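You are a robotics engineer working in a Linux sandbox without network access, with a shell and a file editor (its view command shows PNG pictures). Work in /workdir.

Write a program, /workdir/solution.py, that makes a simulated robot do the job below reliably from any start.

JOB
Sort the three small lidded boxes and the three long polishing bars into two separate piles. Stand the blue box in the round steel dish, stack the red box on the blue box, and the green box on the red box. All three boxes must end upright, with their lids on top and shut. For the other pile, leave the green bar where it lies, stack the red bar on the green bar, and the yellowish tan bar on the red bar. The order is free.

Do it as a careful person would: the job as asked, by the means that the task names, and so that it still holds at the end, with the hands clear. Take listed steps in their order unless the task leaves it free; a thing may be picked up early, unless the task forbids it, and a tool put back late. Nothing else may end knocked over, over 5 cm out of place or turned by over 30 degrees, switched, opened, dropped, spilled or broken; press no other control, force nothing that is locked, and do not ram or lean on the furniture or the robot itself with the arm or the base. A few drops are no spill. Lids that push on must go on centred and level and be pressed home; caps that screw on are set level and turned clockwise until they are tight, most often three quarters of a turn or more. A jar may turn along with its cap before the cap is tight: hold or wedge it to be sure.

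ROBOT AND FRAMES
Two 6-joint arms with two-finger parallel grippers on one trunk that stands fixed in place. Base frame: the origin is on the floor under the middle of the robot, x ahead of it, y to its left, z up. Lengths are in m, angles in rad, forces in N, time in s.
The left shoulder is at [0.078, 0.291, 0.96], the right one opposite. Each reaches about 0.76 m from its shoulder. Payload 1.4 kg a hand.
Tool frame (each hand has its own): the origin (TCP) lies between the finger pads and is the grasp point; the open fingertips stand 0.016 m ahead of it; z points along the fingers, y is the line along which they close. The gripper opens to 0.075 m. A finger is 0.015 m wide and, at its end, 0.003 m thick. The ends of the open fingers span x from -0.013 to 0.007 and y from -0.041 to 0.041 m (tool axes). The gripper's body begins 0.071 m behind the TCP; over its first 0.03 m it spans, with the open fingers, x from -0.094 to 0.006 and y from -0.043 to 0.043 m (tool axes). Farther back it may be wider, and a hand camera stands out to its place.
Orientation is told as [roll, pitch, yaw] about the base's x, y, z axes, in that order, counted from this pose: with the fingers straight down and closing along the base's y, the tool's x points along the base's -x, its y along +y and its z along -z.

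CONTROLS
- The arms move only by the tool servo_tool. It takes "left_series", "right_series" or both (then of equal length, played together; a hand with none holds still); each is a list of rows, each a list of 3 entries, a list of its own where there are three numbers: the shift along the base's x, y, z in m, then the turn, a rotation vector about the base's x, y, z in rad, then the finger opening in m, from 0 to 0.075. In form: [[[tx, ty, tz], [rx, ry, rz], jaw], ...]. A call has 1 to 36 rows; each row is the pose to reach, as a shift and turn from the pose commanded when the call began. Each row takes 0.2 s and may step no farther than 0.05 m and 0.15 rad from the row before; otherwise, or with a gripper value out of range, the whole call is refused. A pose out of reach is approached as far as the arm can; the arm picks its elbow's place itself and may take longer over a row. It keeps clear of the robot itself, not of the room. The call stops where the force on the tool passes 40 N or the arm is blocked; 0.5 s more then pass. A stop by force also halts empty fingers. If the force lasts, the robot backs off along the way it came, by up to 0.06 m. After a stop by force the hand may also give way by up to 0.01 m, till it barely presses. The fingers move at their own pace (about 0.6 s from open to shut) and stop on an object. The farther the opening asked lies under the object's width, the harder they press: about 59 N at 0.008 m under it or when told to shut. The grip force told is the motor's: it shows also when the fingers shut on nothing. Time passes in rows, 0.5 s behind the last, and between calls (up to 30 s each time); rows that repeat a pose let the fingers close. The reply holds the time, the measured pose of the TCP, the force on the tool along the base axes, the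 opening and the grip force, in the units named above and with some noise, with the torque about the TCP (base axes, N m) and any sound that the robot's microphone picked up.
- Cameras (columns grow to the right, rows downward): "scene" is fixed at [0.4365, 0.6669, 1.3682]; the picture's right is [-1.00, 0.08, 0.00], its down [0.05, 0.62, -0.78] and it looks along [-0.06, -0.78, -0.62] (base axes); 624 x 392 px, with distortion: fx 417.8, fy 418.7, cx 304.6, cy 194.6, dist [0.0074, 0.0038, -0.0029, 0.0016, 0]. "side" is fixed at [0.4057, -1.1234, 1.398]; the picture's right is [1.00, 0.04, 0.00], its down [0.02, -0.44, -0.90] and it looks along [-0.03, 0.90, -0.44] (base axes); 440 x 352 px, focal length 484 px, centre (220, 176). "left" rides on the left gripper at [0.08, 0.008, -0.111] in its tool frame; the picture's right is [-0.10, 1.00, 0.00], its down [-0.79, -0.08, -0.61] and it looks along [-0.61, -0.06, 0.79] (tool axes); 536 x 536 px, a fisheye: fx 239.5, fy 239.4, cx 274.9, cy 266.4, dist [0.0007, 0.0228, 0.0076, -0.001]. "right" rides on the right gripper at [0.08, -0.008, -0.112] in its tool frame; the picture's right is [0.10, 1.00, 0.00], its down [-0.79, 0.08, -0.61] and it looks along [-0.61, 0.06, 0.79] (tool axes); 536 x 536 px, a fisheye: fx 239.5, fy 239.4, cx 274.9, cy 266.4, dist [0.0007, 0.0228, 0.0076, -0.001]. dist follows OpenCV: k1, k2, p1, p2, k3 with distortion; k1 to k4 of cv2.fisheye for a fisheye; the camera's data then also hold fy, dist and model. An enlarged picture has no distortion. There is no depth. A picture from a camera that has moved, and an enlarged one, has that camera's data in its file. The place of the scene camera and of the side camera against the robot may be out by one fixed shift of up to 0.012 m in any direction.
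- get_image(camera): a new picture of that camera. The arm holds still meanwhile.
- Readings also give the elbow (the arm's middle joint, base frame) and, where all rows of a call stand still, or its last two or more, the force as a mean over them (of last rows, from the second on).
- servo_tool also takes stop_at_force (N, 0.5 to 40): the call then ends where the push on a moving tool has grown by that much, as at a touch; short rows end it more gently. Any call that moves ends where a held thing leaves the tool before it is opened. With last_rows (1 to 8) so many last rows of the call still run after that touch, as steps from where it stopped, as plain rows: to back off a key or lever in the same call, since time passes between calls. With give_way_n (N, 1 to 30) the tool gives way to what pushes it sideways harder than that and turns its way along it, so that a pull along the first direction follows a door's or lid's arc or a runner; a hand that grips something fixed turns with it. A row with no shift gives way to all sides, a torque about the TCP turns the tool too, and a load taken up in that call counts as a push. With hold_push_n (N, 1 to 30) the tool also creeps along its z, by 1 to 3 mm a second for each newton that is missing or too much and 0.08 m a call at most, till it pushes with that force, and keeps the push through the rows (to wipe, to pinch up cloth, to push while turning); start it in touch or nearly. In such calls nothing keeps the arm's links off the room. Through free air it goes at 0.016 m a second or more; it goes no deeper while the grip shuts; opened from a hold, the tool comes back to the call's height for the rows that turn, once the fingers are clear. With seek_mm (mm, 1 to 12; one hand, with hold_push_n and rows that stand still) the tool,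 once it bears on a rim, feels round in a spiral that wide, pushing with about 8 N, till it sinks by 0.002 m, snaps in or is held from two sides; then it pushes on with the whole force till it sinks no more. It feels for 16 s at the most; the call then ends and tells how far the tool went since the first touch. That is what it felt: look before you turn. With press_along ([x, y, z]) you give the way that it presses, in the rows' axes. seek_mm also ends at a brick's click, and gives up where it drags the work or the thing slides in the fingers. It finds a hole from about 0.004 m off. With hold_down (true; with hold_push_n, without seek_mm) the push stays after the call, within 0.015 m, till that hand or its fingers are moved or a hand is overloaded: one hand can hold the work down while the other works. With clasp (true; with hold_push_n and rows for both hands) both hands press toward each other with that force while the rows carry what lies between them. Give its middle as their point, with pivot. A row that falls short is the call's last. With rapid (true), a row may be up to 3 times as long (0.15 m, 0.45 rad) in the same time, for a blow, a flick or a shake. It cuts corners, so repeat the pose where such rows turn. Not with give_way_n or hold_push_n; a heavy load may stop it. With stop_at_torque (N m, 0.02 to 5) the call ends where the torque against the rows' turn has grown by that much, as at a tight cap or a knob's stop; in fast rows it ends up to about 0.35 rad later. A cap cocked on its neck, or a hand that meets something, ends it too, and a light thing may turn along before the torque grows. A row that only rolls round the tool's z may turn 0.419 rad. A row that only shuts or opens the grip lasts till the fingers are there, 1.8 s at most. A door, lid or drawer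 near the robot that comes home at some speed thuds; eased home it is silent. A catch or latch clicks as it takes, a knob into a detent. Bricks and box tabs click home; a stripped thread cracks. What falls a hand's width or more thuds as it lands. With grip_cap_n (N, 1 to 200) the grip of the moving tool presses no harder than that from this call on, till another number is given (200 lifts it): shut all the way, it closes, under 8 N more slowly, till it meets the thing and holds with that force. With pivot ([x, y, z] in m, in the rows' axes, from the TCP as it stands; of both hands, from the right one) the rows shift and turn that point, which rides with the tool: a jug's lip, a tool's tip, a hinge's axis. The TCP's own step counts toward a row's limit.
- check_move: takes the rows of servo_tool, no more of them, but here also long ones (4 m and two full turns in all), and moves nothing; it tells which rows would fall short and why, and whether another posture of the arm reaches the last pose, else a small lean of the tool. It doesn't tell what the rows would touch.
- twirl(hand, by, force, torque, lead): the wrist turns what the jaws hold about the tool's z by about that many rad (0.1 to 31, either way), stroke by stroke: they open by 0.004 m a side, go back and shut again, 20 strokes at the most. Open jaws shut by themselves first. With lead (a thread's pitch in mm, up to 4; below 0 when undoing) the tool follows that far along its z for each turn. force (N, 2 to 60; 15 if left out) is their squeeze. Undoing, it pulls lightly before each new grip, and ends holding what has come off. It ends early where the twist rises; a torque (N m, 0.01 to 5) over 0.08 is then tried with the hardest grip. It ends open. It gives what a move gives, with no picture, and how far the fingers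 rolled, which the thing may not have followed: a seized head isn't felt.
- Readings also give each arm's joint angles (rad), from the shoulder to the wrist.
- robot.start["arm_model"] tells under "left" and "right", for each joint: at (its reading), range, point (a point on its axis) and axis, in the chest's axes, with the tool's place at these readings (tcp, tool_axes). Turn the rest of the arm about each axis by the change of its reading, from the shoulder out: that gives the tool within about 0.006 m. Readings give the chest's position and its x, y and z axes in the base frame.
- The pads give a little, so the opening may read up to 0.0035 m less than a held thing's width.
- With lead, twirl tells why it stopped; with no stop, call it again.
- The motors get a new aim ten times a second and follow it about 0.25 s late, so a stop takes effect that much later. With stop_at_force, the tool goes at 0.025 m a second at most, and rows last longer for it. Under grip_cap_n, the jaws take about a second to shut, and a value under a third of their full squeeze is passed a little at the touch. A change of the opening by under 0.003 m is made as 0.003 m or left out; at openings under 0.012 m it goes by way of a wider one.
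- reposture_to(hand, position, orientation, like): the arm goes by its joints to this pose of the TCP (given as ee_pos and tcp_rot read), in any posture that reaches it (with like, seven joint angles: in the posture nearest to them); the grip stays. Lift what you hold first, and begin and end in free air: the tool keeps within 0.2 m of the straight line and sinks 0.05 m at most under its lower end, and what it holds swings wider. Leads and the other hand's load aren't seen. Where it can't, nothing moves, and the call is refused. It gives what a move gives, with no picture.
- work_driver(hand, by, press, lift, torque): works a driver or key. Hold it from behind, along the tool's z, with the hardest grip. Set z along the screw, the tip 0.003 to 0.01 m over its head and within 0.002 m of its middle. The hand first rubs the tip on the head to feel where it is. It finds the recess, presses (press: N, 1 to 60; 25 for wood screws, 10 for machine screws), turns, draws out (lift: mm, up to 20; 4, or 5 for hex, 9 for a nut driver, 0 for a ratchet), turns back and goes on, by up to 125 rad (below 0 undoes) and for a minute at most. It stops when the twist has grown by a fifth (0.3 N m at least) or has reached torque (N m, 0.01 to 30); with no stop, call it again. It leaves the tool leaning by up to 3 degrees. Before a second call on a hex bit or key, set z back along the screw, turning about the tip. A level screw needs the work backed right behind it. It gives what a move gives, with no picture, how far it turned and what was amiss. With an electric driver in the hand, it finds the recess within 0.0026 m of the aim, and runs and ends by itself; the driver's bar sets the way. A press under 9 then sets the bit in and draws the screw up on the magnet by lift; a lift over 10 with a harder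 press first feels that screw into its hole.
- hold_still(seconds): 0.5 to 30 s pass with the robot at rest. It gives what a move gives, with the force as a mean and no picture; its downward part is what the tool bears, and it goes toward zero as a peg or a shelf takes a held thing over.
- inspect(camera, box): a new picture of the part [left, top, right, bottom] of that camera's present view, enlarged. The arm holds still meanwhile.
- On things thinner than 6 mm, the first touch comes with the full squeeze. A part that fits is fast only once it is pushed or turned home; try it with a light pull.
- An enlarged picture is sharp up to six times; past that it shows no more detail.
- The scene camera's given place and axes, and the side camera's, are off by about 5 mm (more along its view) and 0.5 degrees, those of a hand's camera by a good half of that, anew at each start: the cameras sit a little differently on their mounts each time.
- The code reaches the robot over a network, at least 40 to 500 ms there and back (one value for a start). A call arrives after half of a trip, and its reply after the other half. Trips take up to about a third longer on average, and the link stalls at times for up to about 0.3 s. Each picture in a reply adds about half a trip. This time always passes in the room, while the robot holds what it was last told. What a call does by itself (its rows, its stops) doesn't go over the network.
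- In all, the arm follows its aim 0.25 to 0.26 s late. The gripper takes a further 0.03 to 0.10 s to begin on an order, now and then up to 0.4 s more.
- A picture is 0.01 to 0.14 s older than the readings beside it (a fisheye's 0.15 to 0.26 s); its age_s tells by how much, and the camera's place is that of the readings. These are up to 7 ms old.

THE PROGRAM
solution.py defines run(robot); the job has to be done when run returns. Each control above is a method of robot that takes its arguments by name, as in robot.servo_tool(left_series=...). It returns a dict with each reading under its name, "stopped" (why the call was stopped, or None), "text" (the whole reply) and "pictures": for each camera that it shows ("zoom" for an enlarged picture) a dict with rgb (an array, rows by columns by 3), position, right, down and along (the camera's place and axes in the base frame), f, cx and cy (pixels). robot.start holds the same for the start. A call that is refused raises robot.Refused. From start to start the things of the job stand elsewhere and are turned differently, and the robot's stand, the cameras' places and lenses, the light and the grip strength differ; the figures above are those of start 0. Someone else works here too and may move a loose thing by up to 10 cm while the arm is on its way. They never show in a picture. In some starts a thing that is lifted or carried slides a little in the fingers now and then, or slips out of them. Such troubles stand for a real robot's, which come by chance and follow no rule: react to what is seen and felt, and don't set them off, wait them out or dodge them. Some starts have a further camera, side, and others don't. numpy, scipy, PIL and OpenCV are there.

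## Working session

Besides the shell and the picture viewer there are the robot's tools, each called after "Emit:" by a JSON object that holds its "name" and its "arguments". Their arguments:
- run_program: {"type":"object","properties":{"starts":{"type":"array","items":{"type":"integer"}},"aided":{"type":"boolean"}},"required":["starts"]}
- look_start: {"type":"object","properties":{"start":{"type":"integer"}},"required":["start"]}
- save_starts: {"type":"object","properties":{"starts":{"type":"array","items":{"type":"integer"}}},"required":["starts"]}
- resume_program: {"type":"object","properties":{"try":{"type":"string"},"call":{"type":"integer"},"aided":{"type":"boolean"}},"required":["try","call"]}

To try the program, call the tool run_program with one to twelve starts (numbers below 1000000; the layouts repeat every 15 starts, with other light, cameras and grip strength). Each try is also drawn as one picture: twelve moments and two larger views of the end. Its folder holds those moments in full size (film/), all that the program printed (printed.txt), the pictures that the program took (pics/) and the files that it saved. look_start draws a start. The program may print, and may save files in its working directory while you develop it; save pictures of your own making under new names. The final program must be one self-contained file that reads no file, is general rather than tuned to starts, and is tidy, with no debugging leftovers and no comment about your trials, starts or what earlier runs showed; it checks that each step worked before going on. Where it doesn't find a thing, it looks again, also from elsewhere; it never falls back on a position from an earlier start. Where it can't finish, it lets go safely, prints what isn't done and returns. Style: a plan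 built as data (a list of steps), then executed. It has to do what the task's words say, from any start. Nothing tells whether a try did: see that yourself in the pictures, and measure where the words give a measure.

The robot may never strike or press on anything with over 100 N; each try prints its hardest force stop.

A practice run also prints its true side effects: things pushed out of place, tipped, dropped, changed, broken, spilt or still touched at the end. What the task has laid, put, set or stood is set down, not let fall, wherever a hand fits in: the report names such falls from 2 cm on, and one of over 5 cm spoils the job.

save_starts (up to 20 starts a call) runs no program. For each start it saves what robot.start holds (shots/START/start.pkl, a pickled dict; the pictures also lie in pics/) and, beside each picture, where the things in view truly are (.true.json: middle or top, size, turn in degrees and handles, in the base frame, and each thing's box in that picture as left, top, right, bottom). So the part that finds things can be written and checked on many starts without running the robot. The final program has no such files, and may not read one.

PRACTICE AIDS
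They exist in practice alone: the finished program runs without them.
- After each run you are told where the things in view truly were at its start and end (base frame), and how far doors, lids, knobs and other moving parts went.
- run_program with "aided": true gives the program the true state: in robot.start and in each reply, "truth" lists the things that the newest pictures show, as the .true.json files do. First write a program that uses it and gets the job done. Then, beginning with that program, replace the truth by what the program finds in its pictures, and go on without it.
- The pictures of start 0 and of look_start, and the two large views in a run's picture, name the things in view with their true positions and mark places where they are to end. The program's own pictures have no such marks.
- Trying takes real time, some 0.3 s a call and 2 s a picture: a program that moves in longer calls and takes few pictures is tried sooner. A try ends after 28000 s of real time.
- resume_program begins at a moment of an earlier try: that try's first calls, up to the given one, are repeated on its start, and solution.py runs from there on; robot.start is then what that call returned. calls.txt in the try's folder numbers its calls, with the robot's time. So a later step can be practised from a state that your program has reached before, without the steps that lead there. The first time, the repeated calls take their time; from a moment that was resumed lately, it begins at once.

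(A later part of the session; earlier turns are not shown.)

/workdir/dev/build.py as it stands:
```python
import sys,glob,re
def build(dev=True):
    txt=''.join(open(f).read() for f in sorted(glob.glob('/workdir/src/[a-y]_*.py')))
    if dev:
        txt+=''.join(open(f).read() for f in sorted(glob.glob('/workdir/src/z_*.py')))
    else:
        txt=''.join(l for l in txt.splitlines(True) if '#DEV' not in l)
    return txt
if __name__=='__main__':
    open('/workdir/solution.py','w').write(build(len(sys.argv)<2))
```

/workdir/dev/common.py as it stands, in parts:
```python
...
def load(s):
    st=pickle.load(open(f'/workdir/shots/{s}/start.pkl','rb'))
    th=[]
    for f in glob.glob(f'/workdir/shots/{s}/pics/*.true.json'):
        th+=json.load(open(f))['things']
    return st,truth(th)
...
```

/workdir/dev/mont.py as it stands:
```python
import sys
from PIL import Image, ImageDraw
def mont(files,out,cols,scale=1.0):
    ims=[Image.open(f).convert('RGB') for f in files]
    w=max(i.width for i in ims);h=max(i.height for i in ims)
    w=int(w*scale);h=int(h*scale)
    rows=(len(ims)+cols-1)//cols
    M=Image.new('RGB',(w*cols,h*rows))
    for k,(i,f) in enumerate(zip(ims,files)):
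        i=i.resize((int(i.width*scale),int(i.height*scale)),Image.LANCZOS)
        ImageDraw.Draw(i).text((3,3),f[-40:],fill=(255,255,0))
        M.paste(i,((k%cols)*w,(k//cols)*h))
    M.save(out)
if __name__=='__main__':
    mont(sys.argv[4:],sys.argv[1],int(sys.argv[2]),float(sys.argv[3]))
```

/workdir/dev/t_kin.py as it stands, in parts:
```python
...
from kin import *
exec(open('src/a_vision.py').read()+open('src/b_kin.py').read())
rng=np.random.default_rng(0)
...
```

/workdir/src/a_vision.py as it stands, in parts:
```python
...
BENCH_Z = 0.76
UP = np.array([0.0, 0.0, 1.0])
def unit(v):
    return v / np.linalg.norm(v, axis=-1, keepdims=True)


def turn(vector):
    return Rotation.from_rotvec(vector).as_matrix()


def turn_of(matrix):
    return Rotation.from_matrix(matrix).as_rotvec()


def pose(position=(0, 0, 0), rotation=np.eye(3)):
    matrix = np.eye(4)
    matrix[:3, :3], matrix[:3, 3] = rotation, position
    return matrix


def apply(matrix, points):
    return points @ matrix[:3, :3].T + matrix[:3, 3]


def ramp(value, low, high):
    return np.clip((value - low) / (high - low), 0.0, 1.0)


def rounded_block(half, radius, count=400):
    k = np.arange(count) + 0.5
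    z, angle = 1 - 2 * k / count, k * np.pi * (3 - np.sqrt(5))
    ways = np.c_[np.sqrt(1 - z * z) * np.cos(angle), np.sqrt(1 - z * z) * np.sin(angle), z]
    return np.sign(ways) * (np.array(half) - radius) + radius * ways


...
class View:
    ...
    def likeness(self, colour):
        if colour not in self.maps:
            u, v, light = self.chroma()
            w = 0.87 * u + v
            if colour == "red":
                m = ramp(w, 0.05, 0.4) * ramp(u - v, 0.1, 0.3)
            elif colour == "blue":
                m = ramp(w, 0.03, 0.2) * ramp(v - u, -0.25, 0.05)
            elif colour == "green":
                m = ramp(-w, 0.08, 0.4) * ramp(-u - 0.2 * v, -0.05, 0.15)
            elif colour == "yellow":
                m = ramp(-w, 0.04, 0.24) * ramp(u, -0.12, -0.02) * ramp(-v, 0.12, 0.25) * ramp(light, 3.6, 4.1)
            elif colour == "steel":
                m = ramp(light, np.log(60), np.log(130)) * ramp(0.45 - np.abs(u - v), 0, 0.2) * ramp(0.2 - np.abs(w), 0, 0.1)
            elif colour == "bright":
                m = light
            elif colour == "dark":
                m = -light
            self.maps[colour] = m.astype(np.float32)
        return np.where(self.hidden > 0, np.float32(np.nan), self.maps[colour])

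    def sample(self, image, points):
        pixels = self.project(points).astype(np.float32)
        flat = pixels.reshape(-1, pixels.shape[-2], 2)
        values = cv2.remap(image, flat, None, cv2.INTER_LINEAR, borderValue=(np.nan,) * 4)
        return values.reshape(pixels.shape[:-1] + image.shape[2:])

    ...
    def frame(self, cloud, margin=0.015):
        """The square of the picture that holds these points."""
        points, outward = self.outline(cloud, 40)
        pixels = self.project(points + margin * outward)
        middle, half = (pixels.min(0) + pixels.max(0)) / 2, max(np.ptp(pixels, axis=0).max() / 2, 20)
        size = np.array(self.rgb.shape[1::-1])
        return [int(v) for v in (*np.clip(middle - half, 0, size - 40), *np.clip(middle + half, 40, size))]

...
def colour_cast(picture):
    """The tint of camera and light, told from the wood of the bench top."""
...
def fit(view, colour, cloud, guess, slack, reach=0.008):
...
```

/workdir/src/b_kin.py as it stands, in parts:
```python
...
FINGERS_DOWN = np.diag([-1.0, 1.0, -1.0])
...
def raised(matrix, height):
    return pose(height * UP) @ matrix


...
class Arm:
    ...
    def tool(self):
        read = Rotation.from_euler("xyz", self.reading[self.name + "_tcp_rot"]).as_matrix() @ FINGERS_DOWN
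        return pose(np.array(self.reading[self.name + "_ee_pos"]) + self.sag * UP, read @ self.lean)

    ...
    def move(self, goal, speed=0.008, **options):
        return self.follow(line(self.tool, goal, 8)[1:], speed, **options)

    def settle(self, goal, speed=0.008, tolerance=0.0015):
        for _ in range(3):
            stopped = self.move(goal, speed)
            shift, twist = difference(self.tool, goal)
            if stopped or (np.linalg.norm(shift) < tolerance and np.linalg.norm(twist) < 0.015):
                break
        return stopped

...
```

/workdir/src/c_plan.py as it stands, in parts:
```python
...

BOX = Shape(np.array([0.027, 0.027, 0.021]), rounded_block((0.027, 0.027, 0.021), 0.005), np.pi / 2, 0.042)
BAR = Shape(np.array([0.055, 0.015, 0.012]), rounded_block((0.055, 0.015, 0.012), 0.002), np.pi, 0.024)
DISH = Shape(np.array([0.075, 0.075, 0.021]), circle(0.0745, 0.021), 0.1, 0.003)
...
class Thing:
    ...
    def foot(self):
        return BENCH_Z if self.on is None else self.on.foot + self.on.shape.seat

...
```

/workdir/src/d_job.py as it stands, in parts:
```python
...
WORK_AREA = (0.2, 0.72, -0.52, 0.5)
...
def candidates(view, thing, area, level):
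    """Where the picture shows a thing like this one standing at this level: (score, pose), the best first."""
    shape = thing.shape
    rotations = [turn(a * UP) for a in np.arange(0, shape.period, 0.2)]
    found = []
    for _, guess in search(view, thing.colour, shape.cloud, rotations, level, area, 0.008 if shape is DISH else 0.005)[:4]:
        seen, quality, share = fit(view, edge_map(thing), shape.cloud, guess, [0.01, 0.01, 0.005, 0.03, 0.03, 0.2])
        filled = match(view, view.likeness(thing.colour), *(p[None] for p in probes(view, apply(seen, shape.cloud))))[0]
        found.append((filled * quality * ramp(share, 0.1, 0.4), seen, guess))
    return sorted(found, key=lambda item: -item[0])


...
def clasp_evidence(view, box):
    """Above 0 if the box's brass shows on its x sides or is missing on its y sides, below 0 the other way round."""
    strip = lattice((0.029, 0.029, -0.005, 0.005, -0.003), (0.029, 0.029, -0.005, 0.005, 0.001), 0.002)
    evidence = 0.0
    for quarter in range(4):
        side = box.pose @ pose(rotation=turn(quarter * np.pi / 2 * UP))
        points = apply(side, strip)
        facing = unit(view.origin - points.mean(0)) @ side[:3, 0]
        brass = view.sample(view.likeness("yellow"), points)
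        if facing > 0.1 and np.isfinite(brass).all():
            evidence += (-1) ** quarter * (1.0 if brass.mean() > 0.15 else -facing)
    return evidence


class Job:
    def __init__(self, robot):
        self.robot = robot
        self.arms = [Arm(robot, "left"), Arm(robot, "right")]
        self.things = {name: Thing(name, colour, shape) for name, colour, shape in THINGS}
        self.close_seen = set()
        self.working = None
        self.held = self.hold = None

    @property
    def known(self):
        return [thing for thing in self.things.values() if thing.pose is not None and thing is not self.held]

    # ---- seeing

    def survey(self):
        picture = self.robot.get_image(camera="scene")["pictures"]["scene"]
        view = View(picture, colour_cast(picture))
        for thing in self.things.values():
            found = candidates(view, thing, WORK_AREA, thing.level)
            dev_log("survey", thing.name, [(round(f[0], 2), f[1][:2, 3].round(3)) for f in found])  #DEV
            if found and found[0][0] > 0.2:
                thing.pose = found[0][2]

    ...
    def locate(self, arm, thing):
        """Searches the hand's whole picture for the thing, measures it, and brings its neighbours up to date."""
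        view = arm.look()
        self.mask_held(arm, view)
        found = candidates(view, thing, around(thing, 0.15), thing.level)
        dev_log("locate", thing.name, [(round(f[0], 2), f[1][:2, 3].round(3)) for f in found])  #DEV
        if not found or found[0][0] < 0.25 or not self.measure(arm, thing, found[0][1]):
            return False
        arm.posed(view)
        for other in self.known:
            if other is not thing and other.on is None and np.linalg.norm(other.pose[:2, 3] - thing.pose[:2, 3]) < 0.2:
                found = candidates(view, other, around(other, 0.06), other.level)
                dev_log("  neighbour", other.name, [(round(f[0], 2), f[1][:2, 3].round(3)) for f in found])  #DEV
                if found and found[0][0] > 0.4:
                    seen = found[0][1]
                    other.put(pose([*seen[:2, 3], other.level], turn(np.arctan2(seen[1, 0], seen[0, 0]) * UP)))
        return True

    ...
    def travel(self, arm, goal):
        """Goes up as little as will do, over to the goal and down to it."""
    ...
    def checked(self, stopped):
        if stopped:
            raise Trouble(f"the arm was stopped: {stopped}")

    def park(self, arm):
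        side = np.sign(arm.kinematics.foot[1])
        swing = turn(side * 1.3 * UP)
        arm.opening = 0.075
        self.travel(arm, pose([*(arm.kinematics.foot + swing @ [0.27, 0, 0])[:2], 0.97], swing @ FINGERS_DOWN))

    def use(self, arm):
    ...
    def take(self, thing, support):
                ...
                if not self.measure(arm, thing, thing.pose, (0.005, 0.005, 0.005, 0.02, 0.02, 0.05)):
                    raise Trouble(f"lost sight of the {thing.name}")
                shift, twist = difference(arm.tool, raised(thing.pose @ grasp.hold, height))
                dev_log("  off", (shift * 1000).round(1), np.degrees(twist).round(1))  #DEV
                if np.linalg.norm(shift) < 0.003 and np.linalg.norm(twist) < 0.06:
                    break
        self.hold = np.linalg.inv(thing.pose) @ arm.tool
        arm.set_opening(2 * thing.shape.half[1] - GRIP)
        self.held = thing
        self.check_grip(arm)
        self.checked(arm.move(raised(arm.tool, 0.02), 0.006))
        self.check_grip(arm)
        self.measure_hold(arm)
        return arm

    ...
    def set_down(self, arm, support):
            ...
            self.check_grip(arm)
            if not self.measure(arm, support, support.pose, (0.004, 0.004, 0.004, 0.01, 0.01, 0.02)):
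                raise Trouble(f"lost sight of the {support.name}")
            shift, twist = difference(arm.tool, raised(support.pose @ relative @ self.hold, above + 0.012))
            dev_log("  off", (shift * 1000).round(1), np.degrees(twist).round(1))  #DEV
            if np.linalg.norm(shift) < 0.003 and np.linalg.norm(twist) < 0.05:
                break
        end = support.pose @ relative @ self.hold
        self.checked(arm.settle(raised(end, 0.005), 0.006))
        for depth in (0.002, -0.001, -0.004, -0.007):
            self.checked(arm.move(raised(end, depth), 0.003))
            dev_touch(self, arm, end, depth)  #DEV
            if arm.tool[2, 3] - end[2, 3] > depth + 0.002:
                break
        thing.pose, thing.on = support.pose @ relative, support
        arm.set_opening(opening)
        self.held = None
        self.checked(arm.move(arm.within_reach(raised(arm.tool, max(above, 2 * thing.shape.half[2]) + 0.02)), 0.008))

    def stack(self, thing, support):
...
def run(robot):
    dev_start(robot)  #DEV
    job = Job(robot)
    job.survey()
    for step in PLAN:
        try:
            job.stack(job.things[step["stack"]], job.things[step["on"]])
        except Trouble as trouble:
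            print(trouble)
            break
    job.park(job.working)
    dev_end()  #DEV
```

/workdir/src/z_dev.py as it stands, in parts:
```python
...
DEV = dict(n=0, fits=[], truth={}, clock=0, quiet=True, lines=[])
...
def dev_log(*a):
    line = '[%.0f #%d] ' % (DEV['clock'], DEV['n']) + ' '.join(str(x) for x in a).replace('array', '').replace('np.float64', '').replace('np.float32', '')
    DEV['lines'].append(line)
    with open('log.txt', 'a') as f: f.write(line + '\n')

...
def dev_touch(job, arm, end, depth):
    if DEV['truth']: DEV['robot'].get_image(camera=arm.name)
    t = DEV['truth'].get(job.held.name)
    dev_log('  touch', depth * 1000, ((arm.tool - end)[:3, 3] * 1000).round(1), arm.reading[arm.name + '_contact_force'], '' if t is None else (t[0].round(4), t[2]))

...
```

```bash
cd /workdir/runs/009_start1 && cat log.txt; ls | head -5
```

```text
[0 #1] survey dish [((0.56), ([0.534, 0.089])), ((0.08), ([ 0.679, -0.399])), ((0.05), ([ 0.297, -0.427])), ((0.04), ([0.232, 0.287]))]
[0 #1] survey blue box [((0.48), ([0.342, 0.038])), ((0.06), ([0.317, 0.013]))]
[0 #1] survey red box [((0.81), ([0.367, 0.144])), ((0.08), ([ 0.368, -0.128])), ((0.03), ([ 0.339, -0.167]))]
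[0 #1] survey green box [((0.83), ([0.414, 0.309])), ((0.78), ([0.415, 0.31 ])), ((0.1), ([ 0.538, -0.04 ])), ((0.08), ([ 0.499, -0.042]))]
[0 #1] survey green bar [((0.98), ([ 0.514, -0.049])), ((0.38), ([ 0.537, -0.044])), ((0.2), ([ 0.559, -0.041])), ((0.19), ([ 0.558, -0.042]))]
[0 #1] survey red bar [((0.81), ([ 0.371, -0.146])), ((0.16), ([ 0.33 , -0.162])), ((0.14), ([0.359, 0.113]))]
[0 #1] survey tan bar [((0.95), ([ 0.522, -0.131])), ((0.25), ([ 0.559, -0.124])), ((0.04), ([ 0.466, -0.169]))]
[0 #1] travel left [0.132 0.56  0.97 ] merit 0.000 cruise 0.980
[11 #1] travel right [ 0.515 -0.05   0.864] merit 0.000 cruise 0.900
[15 #2] locate green bar [((0.98), ([ 0.509, -0.05 ])), ((0.42), ([ 0.487, -0.055]))]
[15 #3] measure green bar [ 0.5135 -0.0469] yaw 11 q 1.00 share 1.00 lean [-0.3 -2.9  0.1] sag 3.3 err [ 0.5 -3.9  0. ] yaw 0.1
[15 #3]   neighbour dish [((0.33), ([0.528, 0.082]))]
[15 #3]   neighbour blue box [((0.01), ([0.365, 0.052]))]
[15 #3]   neighbour red bar []
[15 #3]   neighbour tan bar [((0.96), ([ 0.519, -0.131])), ((0.14), ([ 0.577, -0.12 ]))]
[15 #3] travel right [ 0.368 -0.146  0.867] merit 0.000 cruise 0.868
[21 #4] locate red bar [((0.97), ([ 0.376, -0.142])), ((0.22), ([ 0.329, -0.159]))]
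[21 #5] measure red bar [ 0.3761 -0.1418] yaw 20 q 1.00 share 1.00 lean [-0.4 -3.5  0.1] sag 4.8 err [ 2.1 -6.8  0. ] yaw -0.3
[21 #5]   neighbour blue box [((0.85), ([0.349, 0.044]))]
[21 #5]   neighbour green bar [((0.96), ([ 0.516, -0.049])), ((0.13), ([ 0.571, -0.037]))]
[21 #5]   neighbour tan bar [((0.11), ([ 0.469, -0.145]))]
[21 #5] grasp right pitch 25 cost 0.13 clasp 0.00 [ 0.007  0.004 -0.001] [-0.    0.01 -0.06]
[28 #6] measure red bar [ 0.3757 -0.1413] yaw 20 q 1.00 share 1.00 lean [-0.4 -3.3  0.2] sag 4.5 err [ 1.7 -6.3  0. ] yaw -0.2
[28 #6]   off [-0.6  1.2  0.7] [0.  0.2 0.3]
[33 #7] measure red bar [ 0.3755 -0.1407] yaw 20 q 1.00 share 0.91 lean [-0.5 -3.3  0.2] sag 4.6 err [ 1.5 -5.7  0. ] yaw -0.1
[33 #7]   off [0.5 1.7 0.6] [ 0.2 -0.  -0. ]
[35 #7]   grip 0.0294 46.5
[37 #7]   grip 0.0294 47.1
[37 #8] hold red bar q 1.00 share 0.60 change(tool) [ 1.5 -2.1 -0.1] [-0.   0.1  0.3] y -0.6 err [ 1.9 -4.9  0.9] tilt 0.8 true (1,)
[37 #8] travel right [ 0.522 -0.093  0.842] merit 0.000 cruise 0.837
[44 #8]   grip 0.0294 47.1
[44 #9] locate green bar [((0.94), ([ 0.515, -0.049])), ((0.25), ([ 0.482, -0.055]))]
[44 #10] hold red bar q 1.00 share 0.60 change(tool) [-0.2 -0.2  0.6] [ 0.3 -0.3 -0. ] y -0.8 err [ 3.1 -6.   1.1] tilt 0.4 true (1,)
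[44 #10] measure green bar [ 0.5148 -0.049 ] yaw 11 q 1.00 share 0.70 lean [-0.5 -2.6  0.2] sag 3.1 err [ 1.8 -6.   0. ] yaw -0.3
[44 #10]   neighbour dish [((0.34), ([0.53 , 0.079]))]
[44 #10]   neighbour blue box []
[44 #10]   neighbour tan bar [((0.97), ([ 0.52 , -0.134])), ((0.13), ([ 0.572, -0.125]))]
[50 #10]   grip 0.0294 47.4
[50 #11] hold red bar q 1.00 share 0.60 change(tool) [ 0.3 -0.1 -0.9] [0.1 0.7 0.2] y -0.9 err [ 2.3 -5.3  0.8] tilt 1.2 true (0,)
[50 #11] measure green bar [ 0.5141 -0.0487] yaw 11 q 1.00 share 0.31 lean [-0.5 -2.6  0.2] sag 2.1 err [ 1.1 -5.7  0. ] yaw -0.2
[50 #11]   off [0.6 1.5 0.2] [ 0.5 -1.1  0.4]
[54 #12]   touch 2.0 [-1.9 -0.5 -0.1] [2.5, 1.9, 0.2] (([ 0.511, -0.044,  0.797]), 1)
[56 #13]   touch -1.0 [-0.5 -2.5 -0.7] [-4.1, -3.3, 1.2] (([ 0.511, -0.044,  0.797]), 1)
[58 #14]   touch -4.0 [ 1.8  1.  -0.3] [-1.3, -1.6, 1.5] (([ 0.514, -0.043,  0.797]), 1)
[63 #15] measure red bar [ 0.5166 -0.0476] yaw 11 q 1.00 share 1.00 lean [-0.7 -3.4  0.3] sag 3.1 err [ 2.6 -4.6  0. ] yaw -0.1
[63 #15] placed red bar [ 2.6  1.1 24. ]
[63 #15] travel right [ 0.517 -0.135  0.867] merit 0.000 cruise 0.860
[67 #16] locate tan bar [((0.95), ([ 0.518, -0.133])), ((0.33), ([ 0.486, -0.14 ]))]
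[67 #17] measure tan bar [ 0.5213 -0.133 ] yaw 11 q 1.00 share 1.00 lean [-0.4 -4.6  0.1] sag 1.8 err [ 2.3 -6.   0. ] yaw 0.2
[67 #17]   neighbour green bar [((0.04), ([ 0.514, -0.064]))]
[67 #17] grasp right pitch 30 cost 0.17 clasp 0.00 [0.002 0.001 0.001] [0.   0.03 0.01]
[73 #18] measure tan bar [ 0.52   -0.1315] yaw 11 q 1.00 share 1.00 lean [-0.3 -3.7  0.1] sag 2.9 err [ 1.  -4.5  0. ] yaw 0.3
[73 #18]   off [-1.2  2.2 -0.4] [ 0.6 -0.9  0.3]
[77 #19] measure tan bar [ 0.5196 -0.1302] yaw 12 q 1.00 share 0.92 lean [-0.3 -3.7  0.1] sag 4.5 err [ 0.6 -3.2  0. ] yaw 0.5
[77 #19]   off [ 0.1  1.4 -1.3] [ 0.  -0.2  0.3]
[79 #19]   grip 0.0297 47.9
[81 #19]   grip 0.0297 47.3
[81 #20] hold tan bar q 1.00 share 0.64 change(tool) [ 0.9 -2.3 -0.1] [0.3 0.  0.4] y -1.0 err [ 1.1 -3.4  0.6] tilt 1.3 true (1,)
[81 #20] travel right [ 0.523 -0.091  0.867] merit 0.000 cruise 0.863
[86 #20]   grip 0.0297 47.2
[86 #21] locate red bar [((0.94), ([ 0.519, -0.044])), ((0.26), ([ 0.482, -0.051])), ((0.05), ([0.644, 0.099]))]
[86 #22] hold tan bar q 0.99 share 0.61 change(tool) [-0.1  0.7  0.2] [-0.4 -0.4 -0.6] y -0.3 err [ 1.8 -3.  -0.1] tilt 0.4 true (0,)
[86 #22] measure red bar [ 0.516  -0.0451] yaw 10 q 1.00 share 0.74 lean [-0.1 -2.1 -0. ] sag 7.7 err [ 2.  -2.1  0. ] yaw -0.6
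[86 #22]   neighbour dish [((0.26), ([0.529, 0.083]))]
[86 #22]   neighbour blue box []
[86 #22]   neighbour green bar []
[94 #22]   grip 0.0297 47.5
[94 #23] hold tan bar q 1.00 share 0.62 change(tool) [ 0.3 -0.4 -0.9] [0.  0.3 0.6] y -0.7 err [ 0.4 -5.6  4.7] tilt 0.6 true (1,)
[94 #23] measure red bar [ 0.5164 -0.048 ] yaw 11 q 1.00 share 0.33 lean [-0.2 -2.2 -0. ] sag 3.9 err [ 2.4 -5.   0. ] yaw -0.2
[94 #23]   off [ 2.8 -1.5  6. ] [ 0.  -0.6  0.9]
[98 #23]   grip 0.0297 47.3
[98 #24] hold tan bar q 1.00 share 0.62 change(tool) [ 0.1 -0.2 -0.2] [0.1 0.2 0.1] y -0.9 err [ 2.1 -8.   0.2] tilt 0.2 true (1,)
[98 #24] measure red bar [ 0.5167 -0.0502] yaw 11 q 1.00 share 0.35 lean [-0.2 -2.2  0. ] sag 3.6 err [ 2.7 -7.2  0. ] yaw 0.0
[98 #24]   off [ 0.6 -2.1 -0.9] [-0.1 -0.2  0. ]
[104 #25]   touch 2.0 [-0.8 -0.5  2.8] [-5.3, -2.9, -1.2] (([ 0.514, -0.043,  0.823]), 1)
[106 #26]   touch -1.0 [-0.5  0.9  1.1] [0.9, 1.3, 2.2] (([ 0.515, -0.043,  0.821]), 1)
[111 #27] measure tan bar [ 0.5179 -0.0487] yaw 11 q 1.00 share 1.00 lean [-0.4 -4.3  0.1] sag 2.8 err [ 2.9 -6.7  0. ] yaw 0.3
[111 #27] placed tan bar [ 1.2  1.5 24. ]
[111 #27] travel right [ 0.132 -0.56   0.97 ] merit 0.000 cruise 0.928
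[123 #27] travel left [0.528 0.088 0.882] merit 0.000 cruise 0.923
[134 #28] locate dish [((0.4), ([0.528, 0.09 ])), ((0.08), ([0.655, 0.177])), ((0.01), ([ 0.641, -0.038])), ((0.0), ([0.529, 0.127]))]
[134 #29] measure dish [0.5258 0.0868] yaw 0 q 0.74 share 0.98 lean [ 2.2  1.  -0.8] sag -4.1 err [-4.2 -3.2  0. ] yaw 0.0
[134 #29]   neighbour blue box []
[134 #29]   neighbour red box []
[134 #29]   neighbour green bar [((0.07), ([ 0.507, -0.034]))]
[134 #29] travel left [0.348 0.043 0.867] merit 0.000 cruise 0.872
[142 #30] locate blue box [((0.86), ([0.351, 0.04 ])), ((0.03), ([0.342, 0.015]))]
[142 #31] measure blue box [0.3442 0.0366] yaw 54 q 1.00 share 1.00 lean [0.3 5.1 0. ] sag 0.3 err [-2.8 -9.4  0. ] yaw -2.0
[142 #31]   neighbour dish [((0.05), ([0.557, 0.039]))]
[142 #31]   neighbour red box [((0.88), ([0.37 , 0.136]))]
[142 #31]   neighbour green bar [((0.05), ([ 0.457, -0.069]))]
[142 #31] grasp left pitch 20 cost 0.36 clasp -0.37 [-0.006 -0.005 -0.004] [-0.02 -0.09 -1.6 ]
[142 #31] travel left [0.343 0.038 0.867] merit 0.000 cruise 0.869
[150 #32] locate blue box [((0.91), ([0.344, 0.05 ]))]
[150 #33] measure blue box [0.341 0.05 ] yaw 55 q 0.97 share 1.00 lean [ 1.4  6.9 -0.4] sag 1.1 err [-6.  4.  0.] yaw -1.1
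[150 #33]   neighbour dish [((0.32), ([0.521, 0.088]))]
[150 #33]   neighbour red box [((0.79), ([0.363, 0.15 ]))]
[150 #33]   neighbour green bar [((0.23), ([ 0.493, -0.026]))]
[150 #33] grasp left pitch 20 cost 0.14 clasp 0.02 [-0.001  0.015 -0.003] [-0.03 -0.03 -1.55]
[150 #33] travel left [0.342 0.052 0.867] merit 0.000 cruise 0.869
[158 #34] locate blue box [((0.79), ([0.355, 0.054]))]
[158 #35] measure blue box [0.3561 0.0576] yaw 54 q 0.88 share 1.00 lean [ 1.9  8.8 -0.6] sag 5.4 err [ 9.1 11.6  0. ] yaw -1.5
[158 #35]   neighbour dish []
[158 #35]   neighbour red box [((0.4), ([0.375, 0.152]))]
[158 #35]   neighbour green bar [((0.08), ([ 0.522, -0.026]))]
[158 #35] grasp left pitch 10 cost 1.43 clasp -0.35 [ 0.014  0.007 -0.004] [0.15 0.02 1.57]
[158 #35] travel left [0.355 0.058 0.867] merit 0.000 cruise 0.869
[166 #36] locate blue box [((0.94), ([0.337, 0.051])), ((0.08), ([0.329, 0.047])), ((0.05), ([0.335, 0.028]))]
[166 #37] measure blue box [0.3398 0.0458] yaw 56 q 0.96 share 1.00 lean [ 3.7  6.  -1.1] sag 1.0 err [-7.2 -0.2  0. ] yaw 0.2
[166 #37]   neighbour dish [((0.3), ([0.519, 0.089]))]
[166 #37]   neighbour red box [((0.85), ([0.361, 0.146]))]
[166 #37]   neighbour green bar [((0.09), ([ 0.485, -0.021]))]
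[166 #37] grasp left pitch 20 cost 0.14 clasp 0.01 [-0.015 -0.011  0.006] [-0.14 -0.06 -1.54]
[166 #37] travel left [0.132 0.56  0.97 ] merit 0.000 cruise 0.919
calls.txt
film
film.png
fit_003_0_green.jpg
fit_005_1_red.jpg
```

View /workdir/runs/009_start1/film.png

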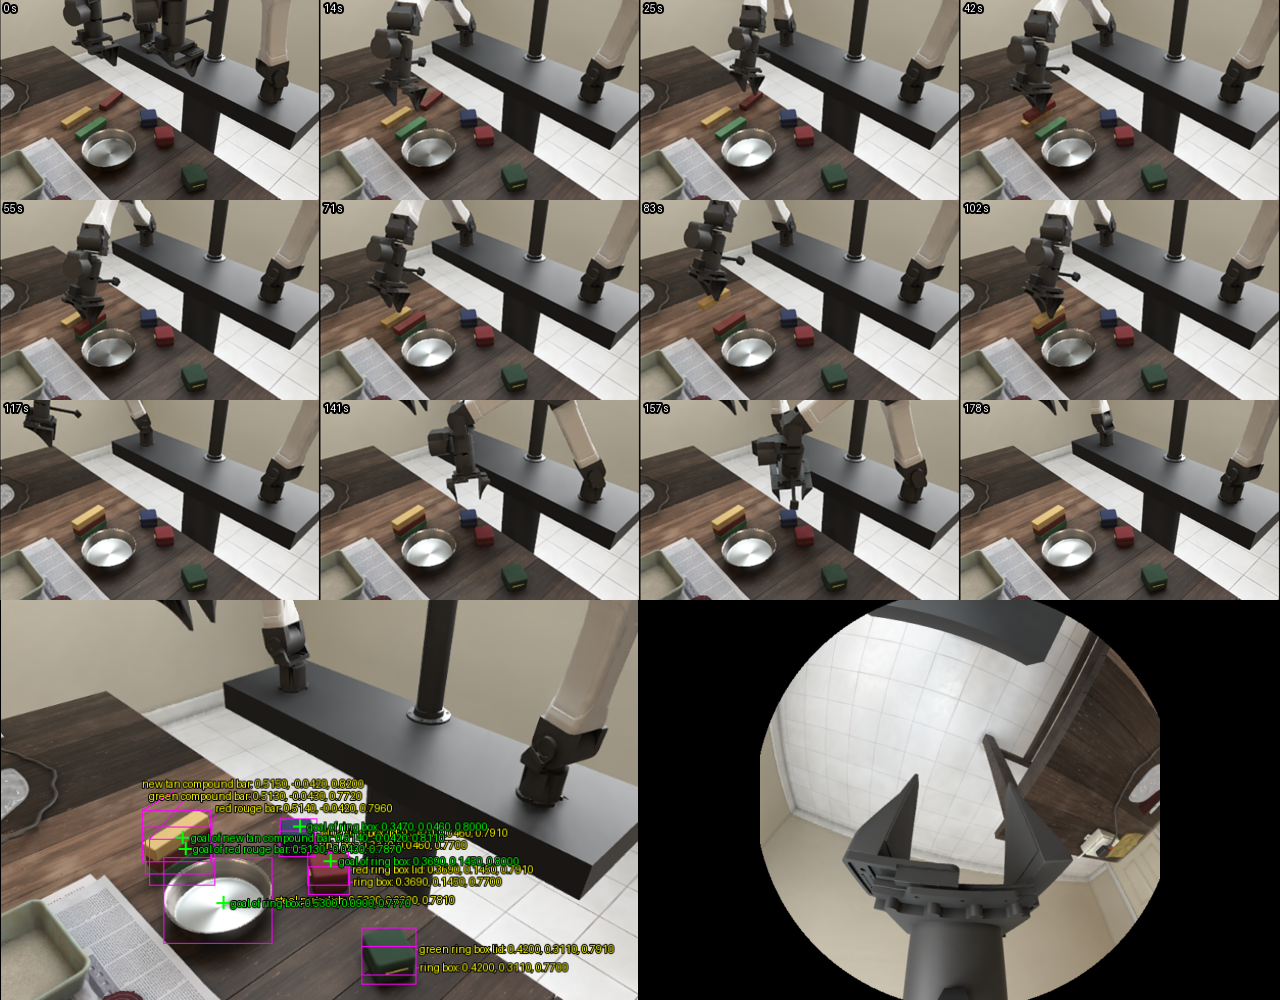

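```bash
cd /workdir && python dev/mont.py view/a.png 3 0.9 runs/009_start1/fit_029* runs/009_start1/fit_03* runs/009_start1/fit_011*green*
```

```text
(no output)
```

View /workdir/view/a.png

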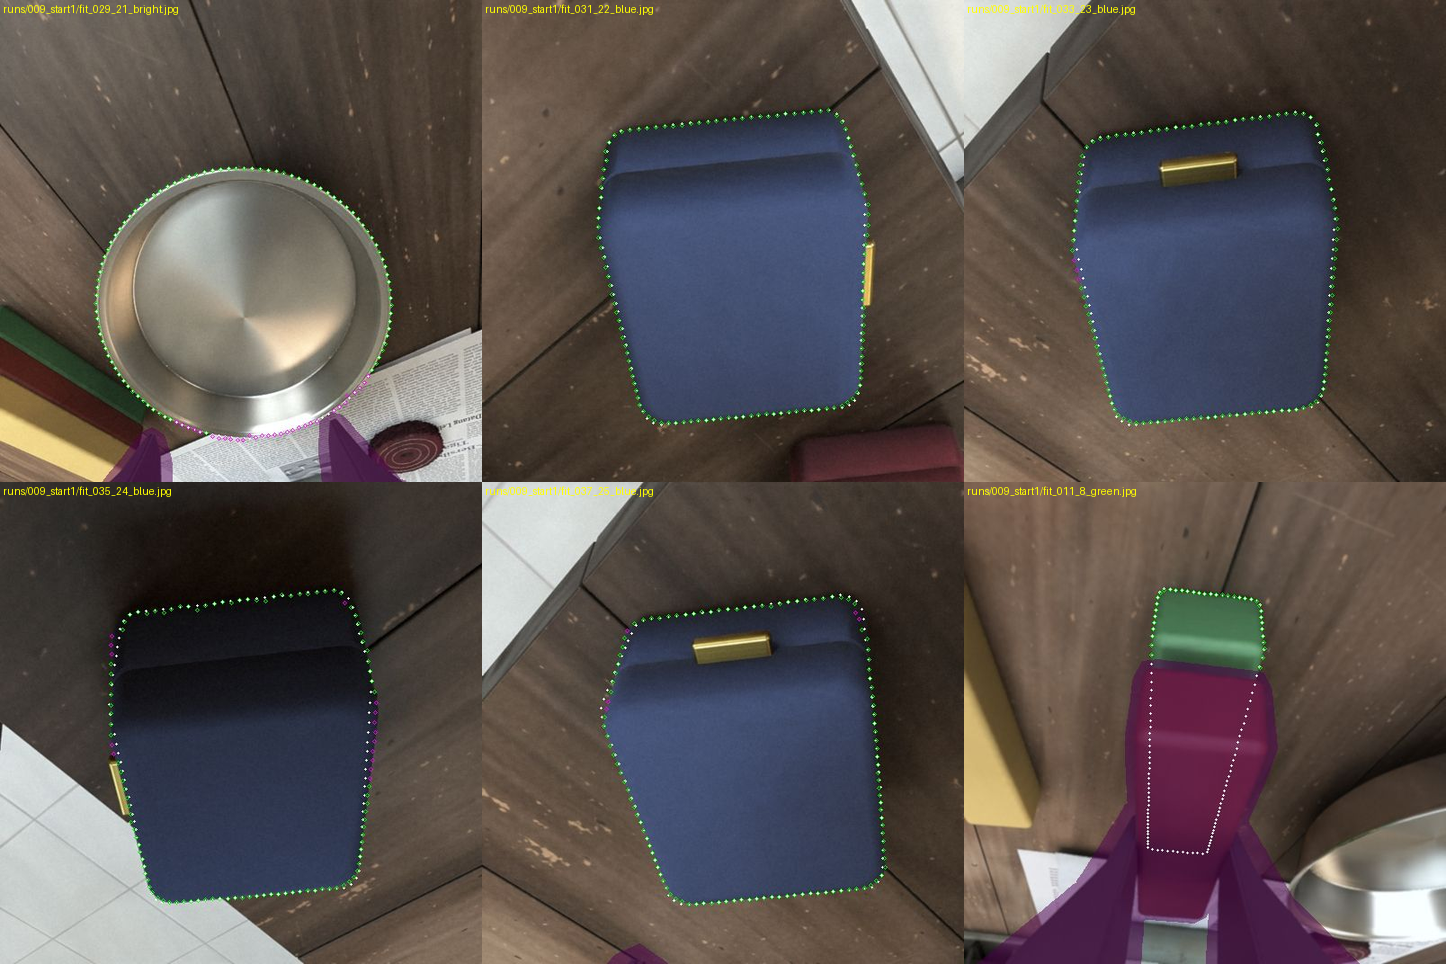

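```bash
cd /workdir && cat > dev/fits.py <<'EOF'
import sys,time,types,pickle,glob; sys.path[:0]=['dev','src']
from common import *
from build import build
from PIL import Image
exec(build())
def views(run):
    F=pickle.load(open(run+'/fits.pkl','rb'))
    pics=sorted(f for f in glob.glob(run+'/pics/*.png') if not f.split('/')[-1].startswith('000'))
    for f in F:
        pic=dict(f['pic']); pic['rgb']=np.array(Image.open(pics[f['n']-1]).convert('RGB'))
        v=View(pic,f['cast']); v.origin,v.axes=f['origin'],f['axes']; v.hidden=cv2.imdecode(f['hidden'],0)
        yield f,v
EOF
cat > dev/t_shape.py <<'EOF'
from fits import *
last={}
def dev_fit(view, colour, cloud, guess, slack, now, points, outward, error, good, seen, rest):
    last.update(rest=rest,seen=seen,points=points,outward=outward)
V=[(f,v) for r in sys.argv[1:] for f,v in views(r) if abs(f['cloud'][:,0].max()-0.027)<0.002]
def shape(hx,hy,hz,rt,rb):
    c=rounded_block((hx,hy,hz),rt,1000); d=rounded_block((hx,hy,hz),rb,1000)
    return np.r_[c[c[:,2]>0],d[d[:,2]<0]]
def cost(p,show=False):
    c=shape(*p); r=[]
    for f,v in V:
        P,q,s=fit(v,f['colour'],c,f['now'],[.01,.01,.01,.2,.2,.2],0.003)
        e=last['rest'][last['seen']]*1000; r.append(np.log1p((e/.3)**2).mean())
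        if show: print(f['name'],np.degrees(turn_of(P[:3,:3]@f['now'][:3,:3].T)).round(1),((P-f['now'])[:3,3]*1000).round(1),np.median(abs(e)).round(2))
    return np.mean(r)
from scipy.optimize import minimize
x0=np.array([27,21,5,5.])
full=lambda x:np.r_[27,x]/1000
print(cost(full(x0),True))
r=minimize(lambda x:cost(full(x)),x0,method='Nelder-Mead',options=dict(maxfev=150,initial_simplex=np.r_[x0[None],x0+np.eye(4)*1.0]))
print(r.x,r.fun); cost(full(r.x),True)
EOF
cd /workdir && PYTHONPATH=dev python dev/t_shape.py runs/009_start1; ls runs/009_start1/pics | grep png | wc -l
```

```text
41Traceback (most recent call last):
  File "/workdir/dev/t_shape.py", line 1, in <module>
    from fits import *
  File "/workdir/dev/fits.py", line 2, in <module>
    from common import *
  File "/workdir/dev/common.py", line 2, in <module>
    import numpy as np, cv2
ModuleNotFoundError: No module named 'cv2'
```

```bash
cd /workdir && echo $PYTHONPATH; python dev/t_shape.py runs/009_start1
```

```text
  File "/workdir/dev/t_shape.py", line 19, in <module>
    print(cost(full(x0),True))
          ~~~~^^^^^^^^^^^^^^^
  File "/workdir/dev/t_shape.py", line 13, in cost
    e=last['rest'][last['seen']]*1000; r.append(np.log1p((e/.3)**2).mean())
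      ~~~~^^^^^^^^
KeyError: 'rest'
```

```bash
cd /workdir && sed -i '1s/.*/exec(open("dev\/fits.py").read())/' dev/t_shape.py && python dev/t_shape.py runs/009_start1
```

```text
fit_031_22_blue [ 2.9 -2.1  0.4] [-0.4 -0.6  0.5] 0.1
fit_033_23_blue [-2.  -2.4 -0.3] [-0.4  0.3  0.3] 0.14
fit_035_24_blue [-2.   0.9  0.3] [0.3 0.3 0.4] 0.21
fit_037_25_blue [ 2.   2.5 -0.1] [ 0.4 -0.4 -0.5] 0.12
0.5787950877019982
[26.96380936 19.94675248  6.25164327  5.78792392] 0.18851287758101373
fit_031_22_blue [-1.3  0.5 -0.1] [-1.3 -1.6  3.8] 0.1
fit_033_23_blue [3.8 4.4 0.4] [-1.7  1.1  4.5] 0.07
fit_035_24_blue [ 9.3 -5.2 -0.2] [1.2 1.7 5.5] 0.11
fit_037_25_blue [ 1.5  5.  -0.7] [-0.8  1.1  4.2] 0.07
```

```bash
cd /workdir && sed -i 's/rounded_block((0.027, 0.027, 0.021), 0.005), np.pi/rounded_block((0.027, 0.027, 0.02), 0.006) - 0.001 * UP, np.pi/' src/c_plan.py && cat > dev/t_clasp.py <<'EOF'
exec(open("dev/fits.py").read())
np.set_printoptions(precision=2,suppress=True,linewidth=200)
ims=[]
for r in sys.argv[1:]:
  for f,v in views(r):
    if abs(f['cloud'][:,0].max()-0.027)>0.002: continue
    P,q,s=fit(v,f['colour'],BOX.cloud,f['now'],[.01,.01,.01,.2,.2,.2],0.005)
    for k in range(4):
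        S=P@pose(rotation=turn(k*np.pi/2*UP))
        if unit(v.origin-S[:3,3]-0.027*S[:3,0])@S[:3,0]>0.1:
            ys,zs=np.meshgrid(np.arange(-30,30,.25)/1000,np.arange(24,-24,-.25)/1000)
            g=apply(S,np.stack([0*ys+0.028,ys,zs],-1))
            im=v.sample(v.rgb,g); m=v.sample(v.likeness('yellow'),g)
            im=np.vstack([im,np.repeat(m[...,None]*255,3,2)]); im[96]=255; im[192+96]=128
            ims.append(np.nan_to_num(im).clip(0,255).astype(np.uint8))
cv2.imwrite('view/a.png',np.hstack(ims[:6])[...,::-1])
EOF
python dev/t_clasp.py runs/009_start1
```

```text
(no output)
```

View /workdir/view/a.png

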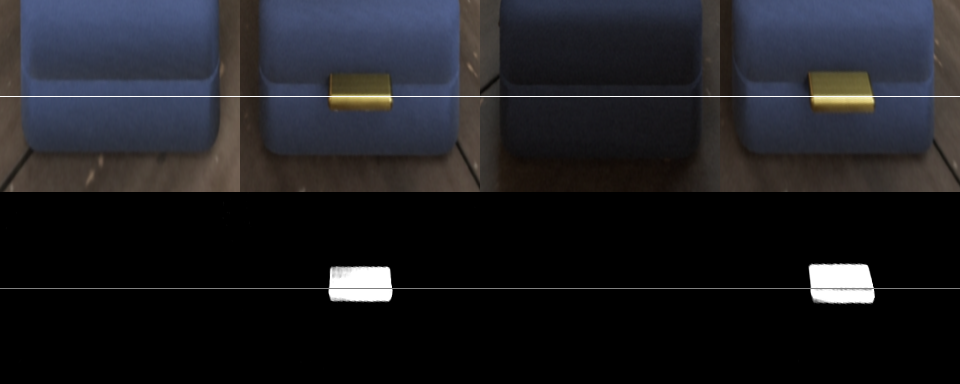

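```bash
cd /workdir && python - <<'EOF'
p='src/a_vision.py'; s=open(p).read()
s=s.replace('''            elif colour == "yellow":
                m = ramp(-w, 0.04, 0.24) * ramp(u, -0.12, -0.02) * ramp(-v, 0.12, 0.25) * ramp(light, 3.6, 4.1)
''','''            elif colour in ("yellow", "brass"):
                m = ramp(-w, 0.04, 0.24) * ramp(u, -0.12, -0.02) * ramp(-v, 0.12, 0.25)
                m = m * ramp(light, 3.6, 4.1) if colour == "yellow" else m
''')
s=s.replace('''            elif colour == "dark":
                m = -light
''','')
open(p,'w').write(s)
p='src/d_job.py'; s=open(p).read()
a=s.index('    strip = lattice'); b=s.index('class Job')
s=s[:a]+'''    patch = np.stack(np.meshgrid(0.028, np.linspace(-0.005, 0.005, 9), np.linspace(-0.008, 0.01, 19)), -1)[:, 0]
    evidence = 0.0
    for quarter in range(4):
        side = box.pose @ pose(rotation=turn(quarter * np.pi / 2 * UP))
        facing = unit(view.origin - apply(side, patch[4, 9])) @ side[:3, 0]
        brass = view.sample(view.likeness("brass"), apply(side, patch))
        if facing > 0.15 and np.isfinite(brass).all():
            evidence += (-1) ** quarter * (3.0 if brass.mean(0).max() > 0.5 else -facing)
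    return evidence


'''+s[b:]
s=s.replace('''        found.append((filled * quality * ramp(share, 0.1, 0.4), seen, guess))''','''        filled = ramp(filled, 0.05, 0.4) if shape is DISH else filled
        found.append((filled * quality * ramp(share, 0.1, 0.4), seen, guess))''')
s=s.replace('''        picture = self.robot.get_image(camera="scene")["pictures"]["scene"]
        view = View(picture, colour_cast(picture))
        for thing in self.things.values():
''','''        for arm in self.arms:
            self.park(arm)
        self.working = None
        picture = self.robot.start["pictures"]["scene"]
        corners = np.array(list(itertools.product(WORK_AREA[:2], WORK_AREA[2:], (BENCH_Z, BENCH_Z + 0.05))))
        view = View(self.robot.inspect(camera="scene", box=View(picture).frame(corners, 0))["pictures"]["zoom"], colour_cast(picture))
        for thing in self.things.values():
''')
s=s.replace('''        side = np.sign(arm.kinematics.foot[1])
        swing = turn(side * 1.3 * UP)
        arm.opening = 0.075
        self.travel(arm, pose([*(arm.kinematics.foot + swing @ [0.27, 0, 0])[:2], 0.97], swing @ FINGERS_DOWN))
''','''        swing = turn(np.sign(arm.kinematics.foot[1]) * 1.3 * UP)
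        place = pose([*(arm.kinematics.foot + swing @ [0.27, 0, 0])[:2], 0.97], swing @ FINGERS_DOWN)
        if np.linalg.norm((arm.tool - place)[:3, 3]) > 0.03:
            self.travel(arm, place)
''')
a=s.index('        self.checked(arm.settle(raised(end, 0.005), 0.006))'); b=s.index('        thing.pose, thing.on = support.pose @ relative, support')
s=s[:a]+'''        aim = raised(end, -0.004)
        for _ in range(4):
            self.checked(arm.move(aim, 0.004))
            dev_touch(self, arm, end, (aim - end)[2, 3])  #DEV
            if arm.tool[2, 3] > aim[2, 3] + 0.002:
                break
            aim = raised(arm.tool, -0.004)
'''+s[b:]
s=s.replace('''            print(trouble)
            break
    job.park(job.working)''','''            print(trouble)
            dev_log("TROUBLE", trouble)  #DEV
            break
    job.survey()''')
s=s.replace('''if other is not thing and other.on is None and np''','''if other is not thing and not self.bears(other) and np''')
s=s.replace('''    # ---- seeing
''','''    def bears(self, thing):
        return any(other.on is thing for other in self.known)

    # ---- seeing
''')
s=s.replace("        self.held = thing\n","        self.held, thing.on = thing, None\n")
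open(p,'w').write(s)
EOF
python dev/build.py
```

```text
(no output)
```

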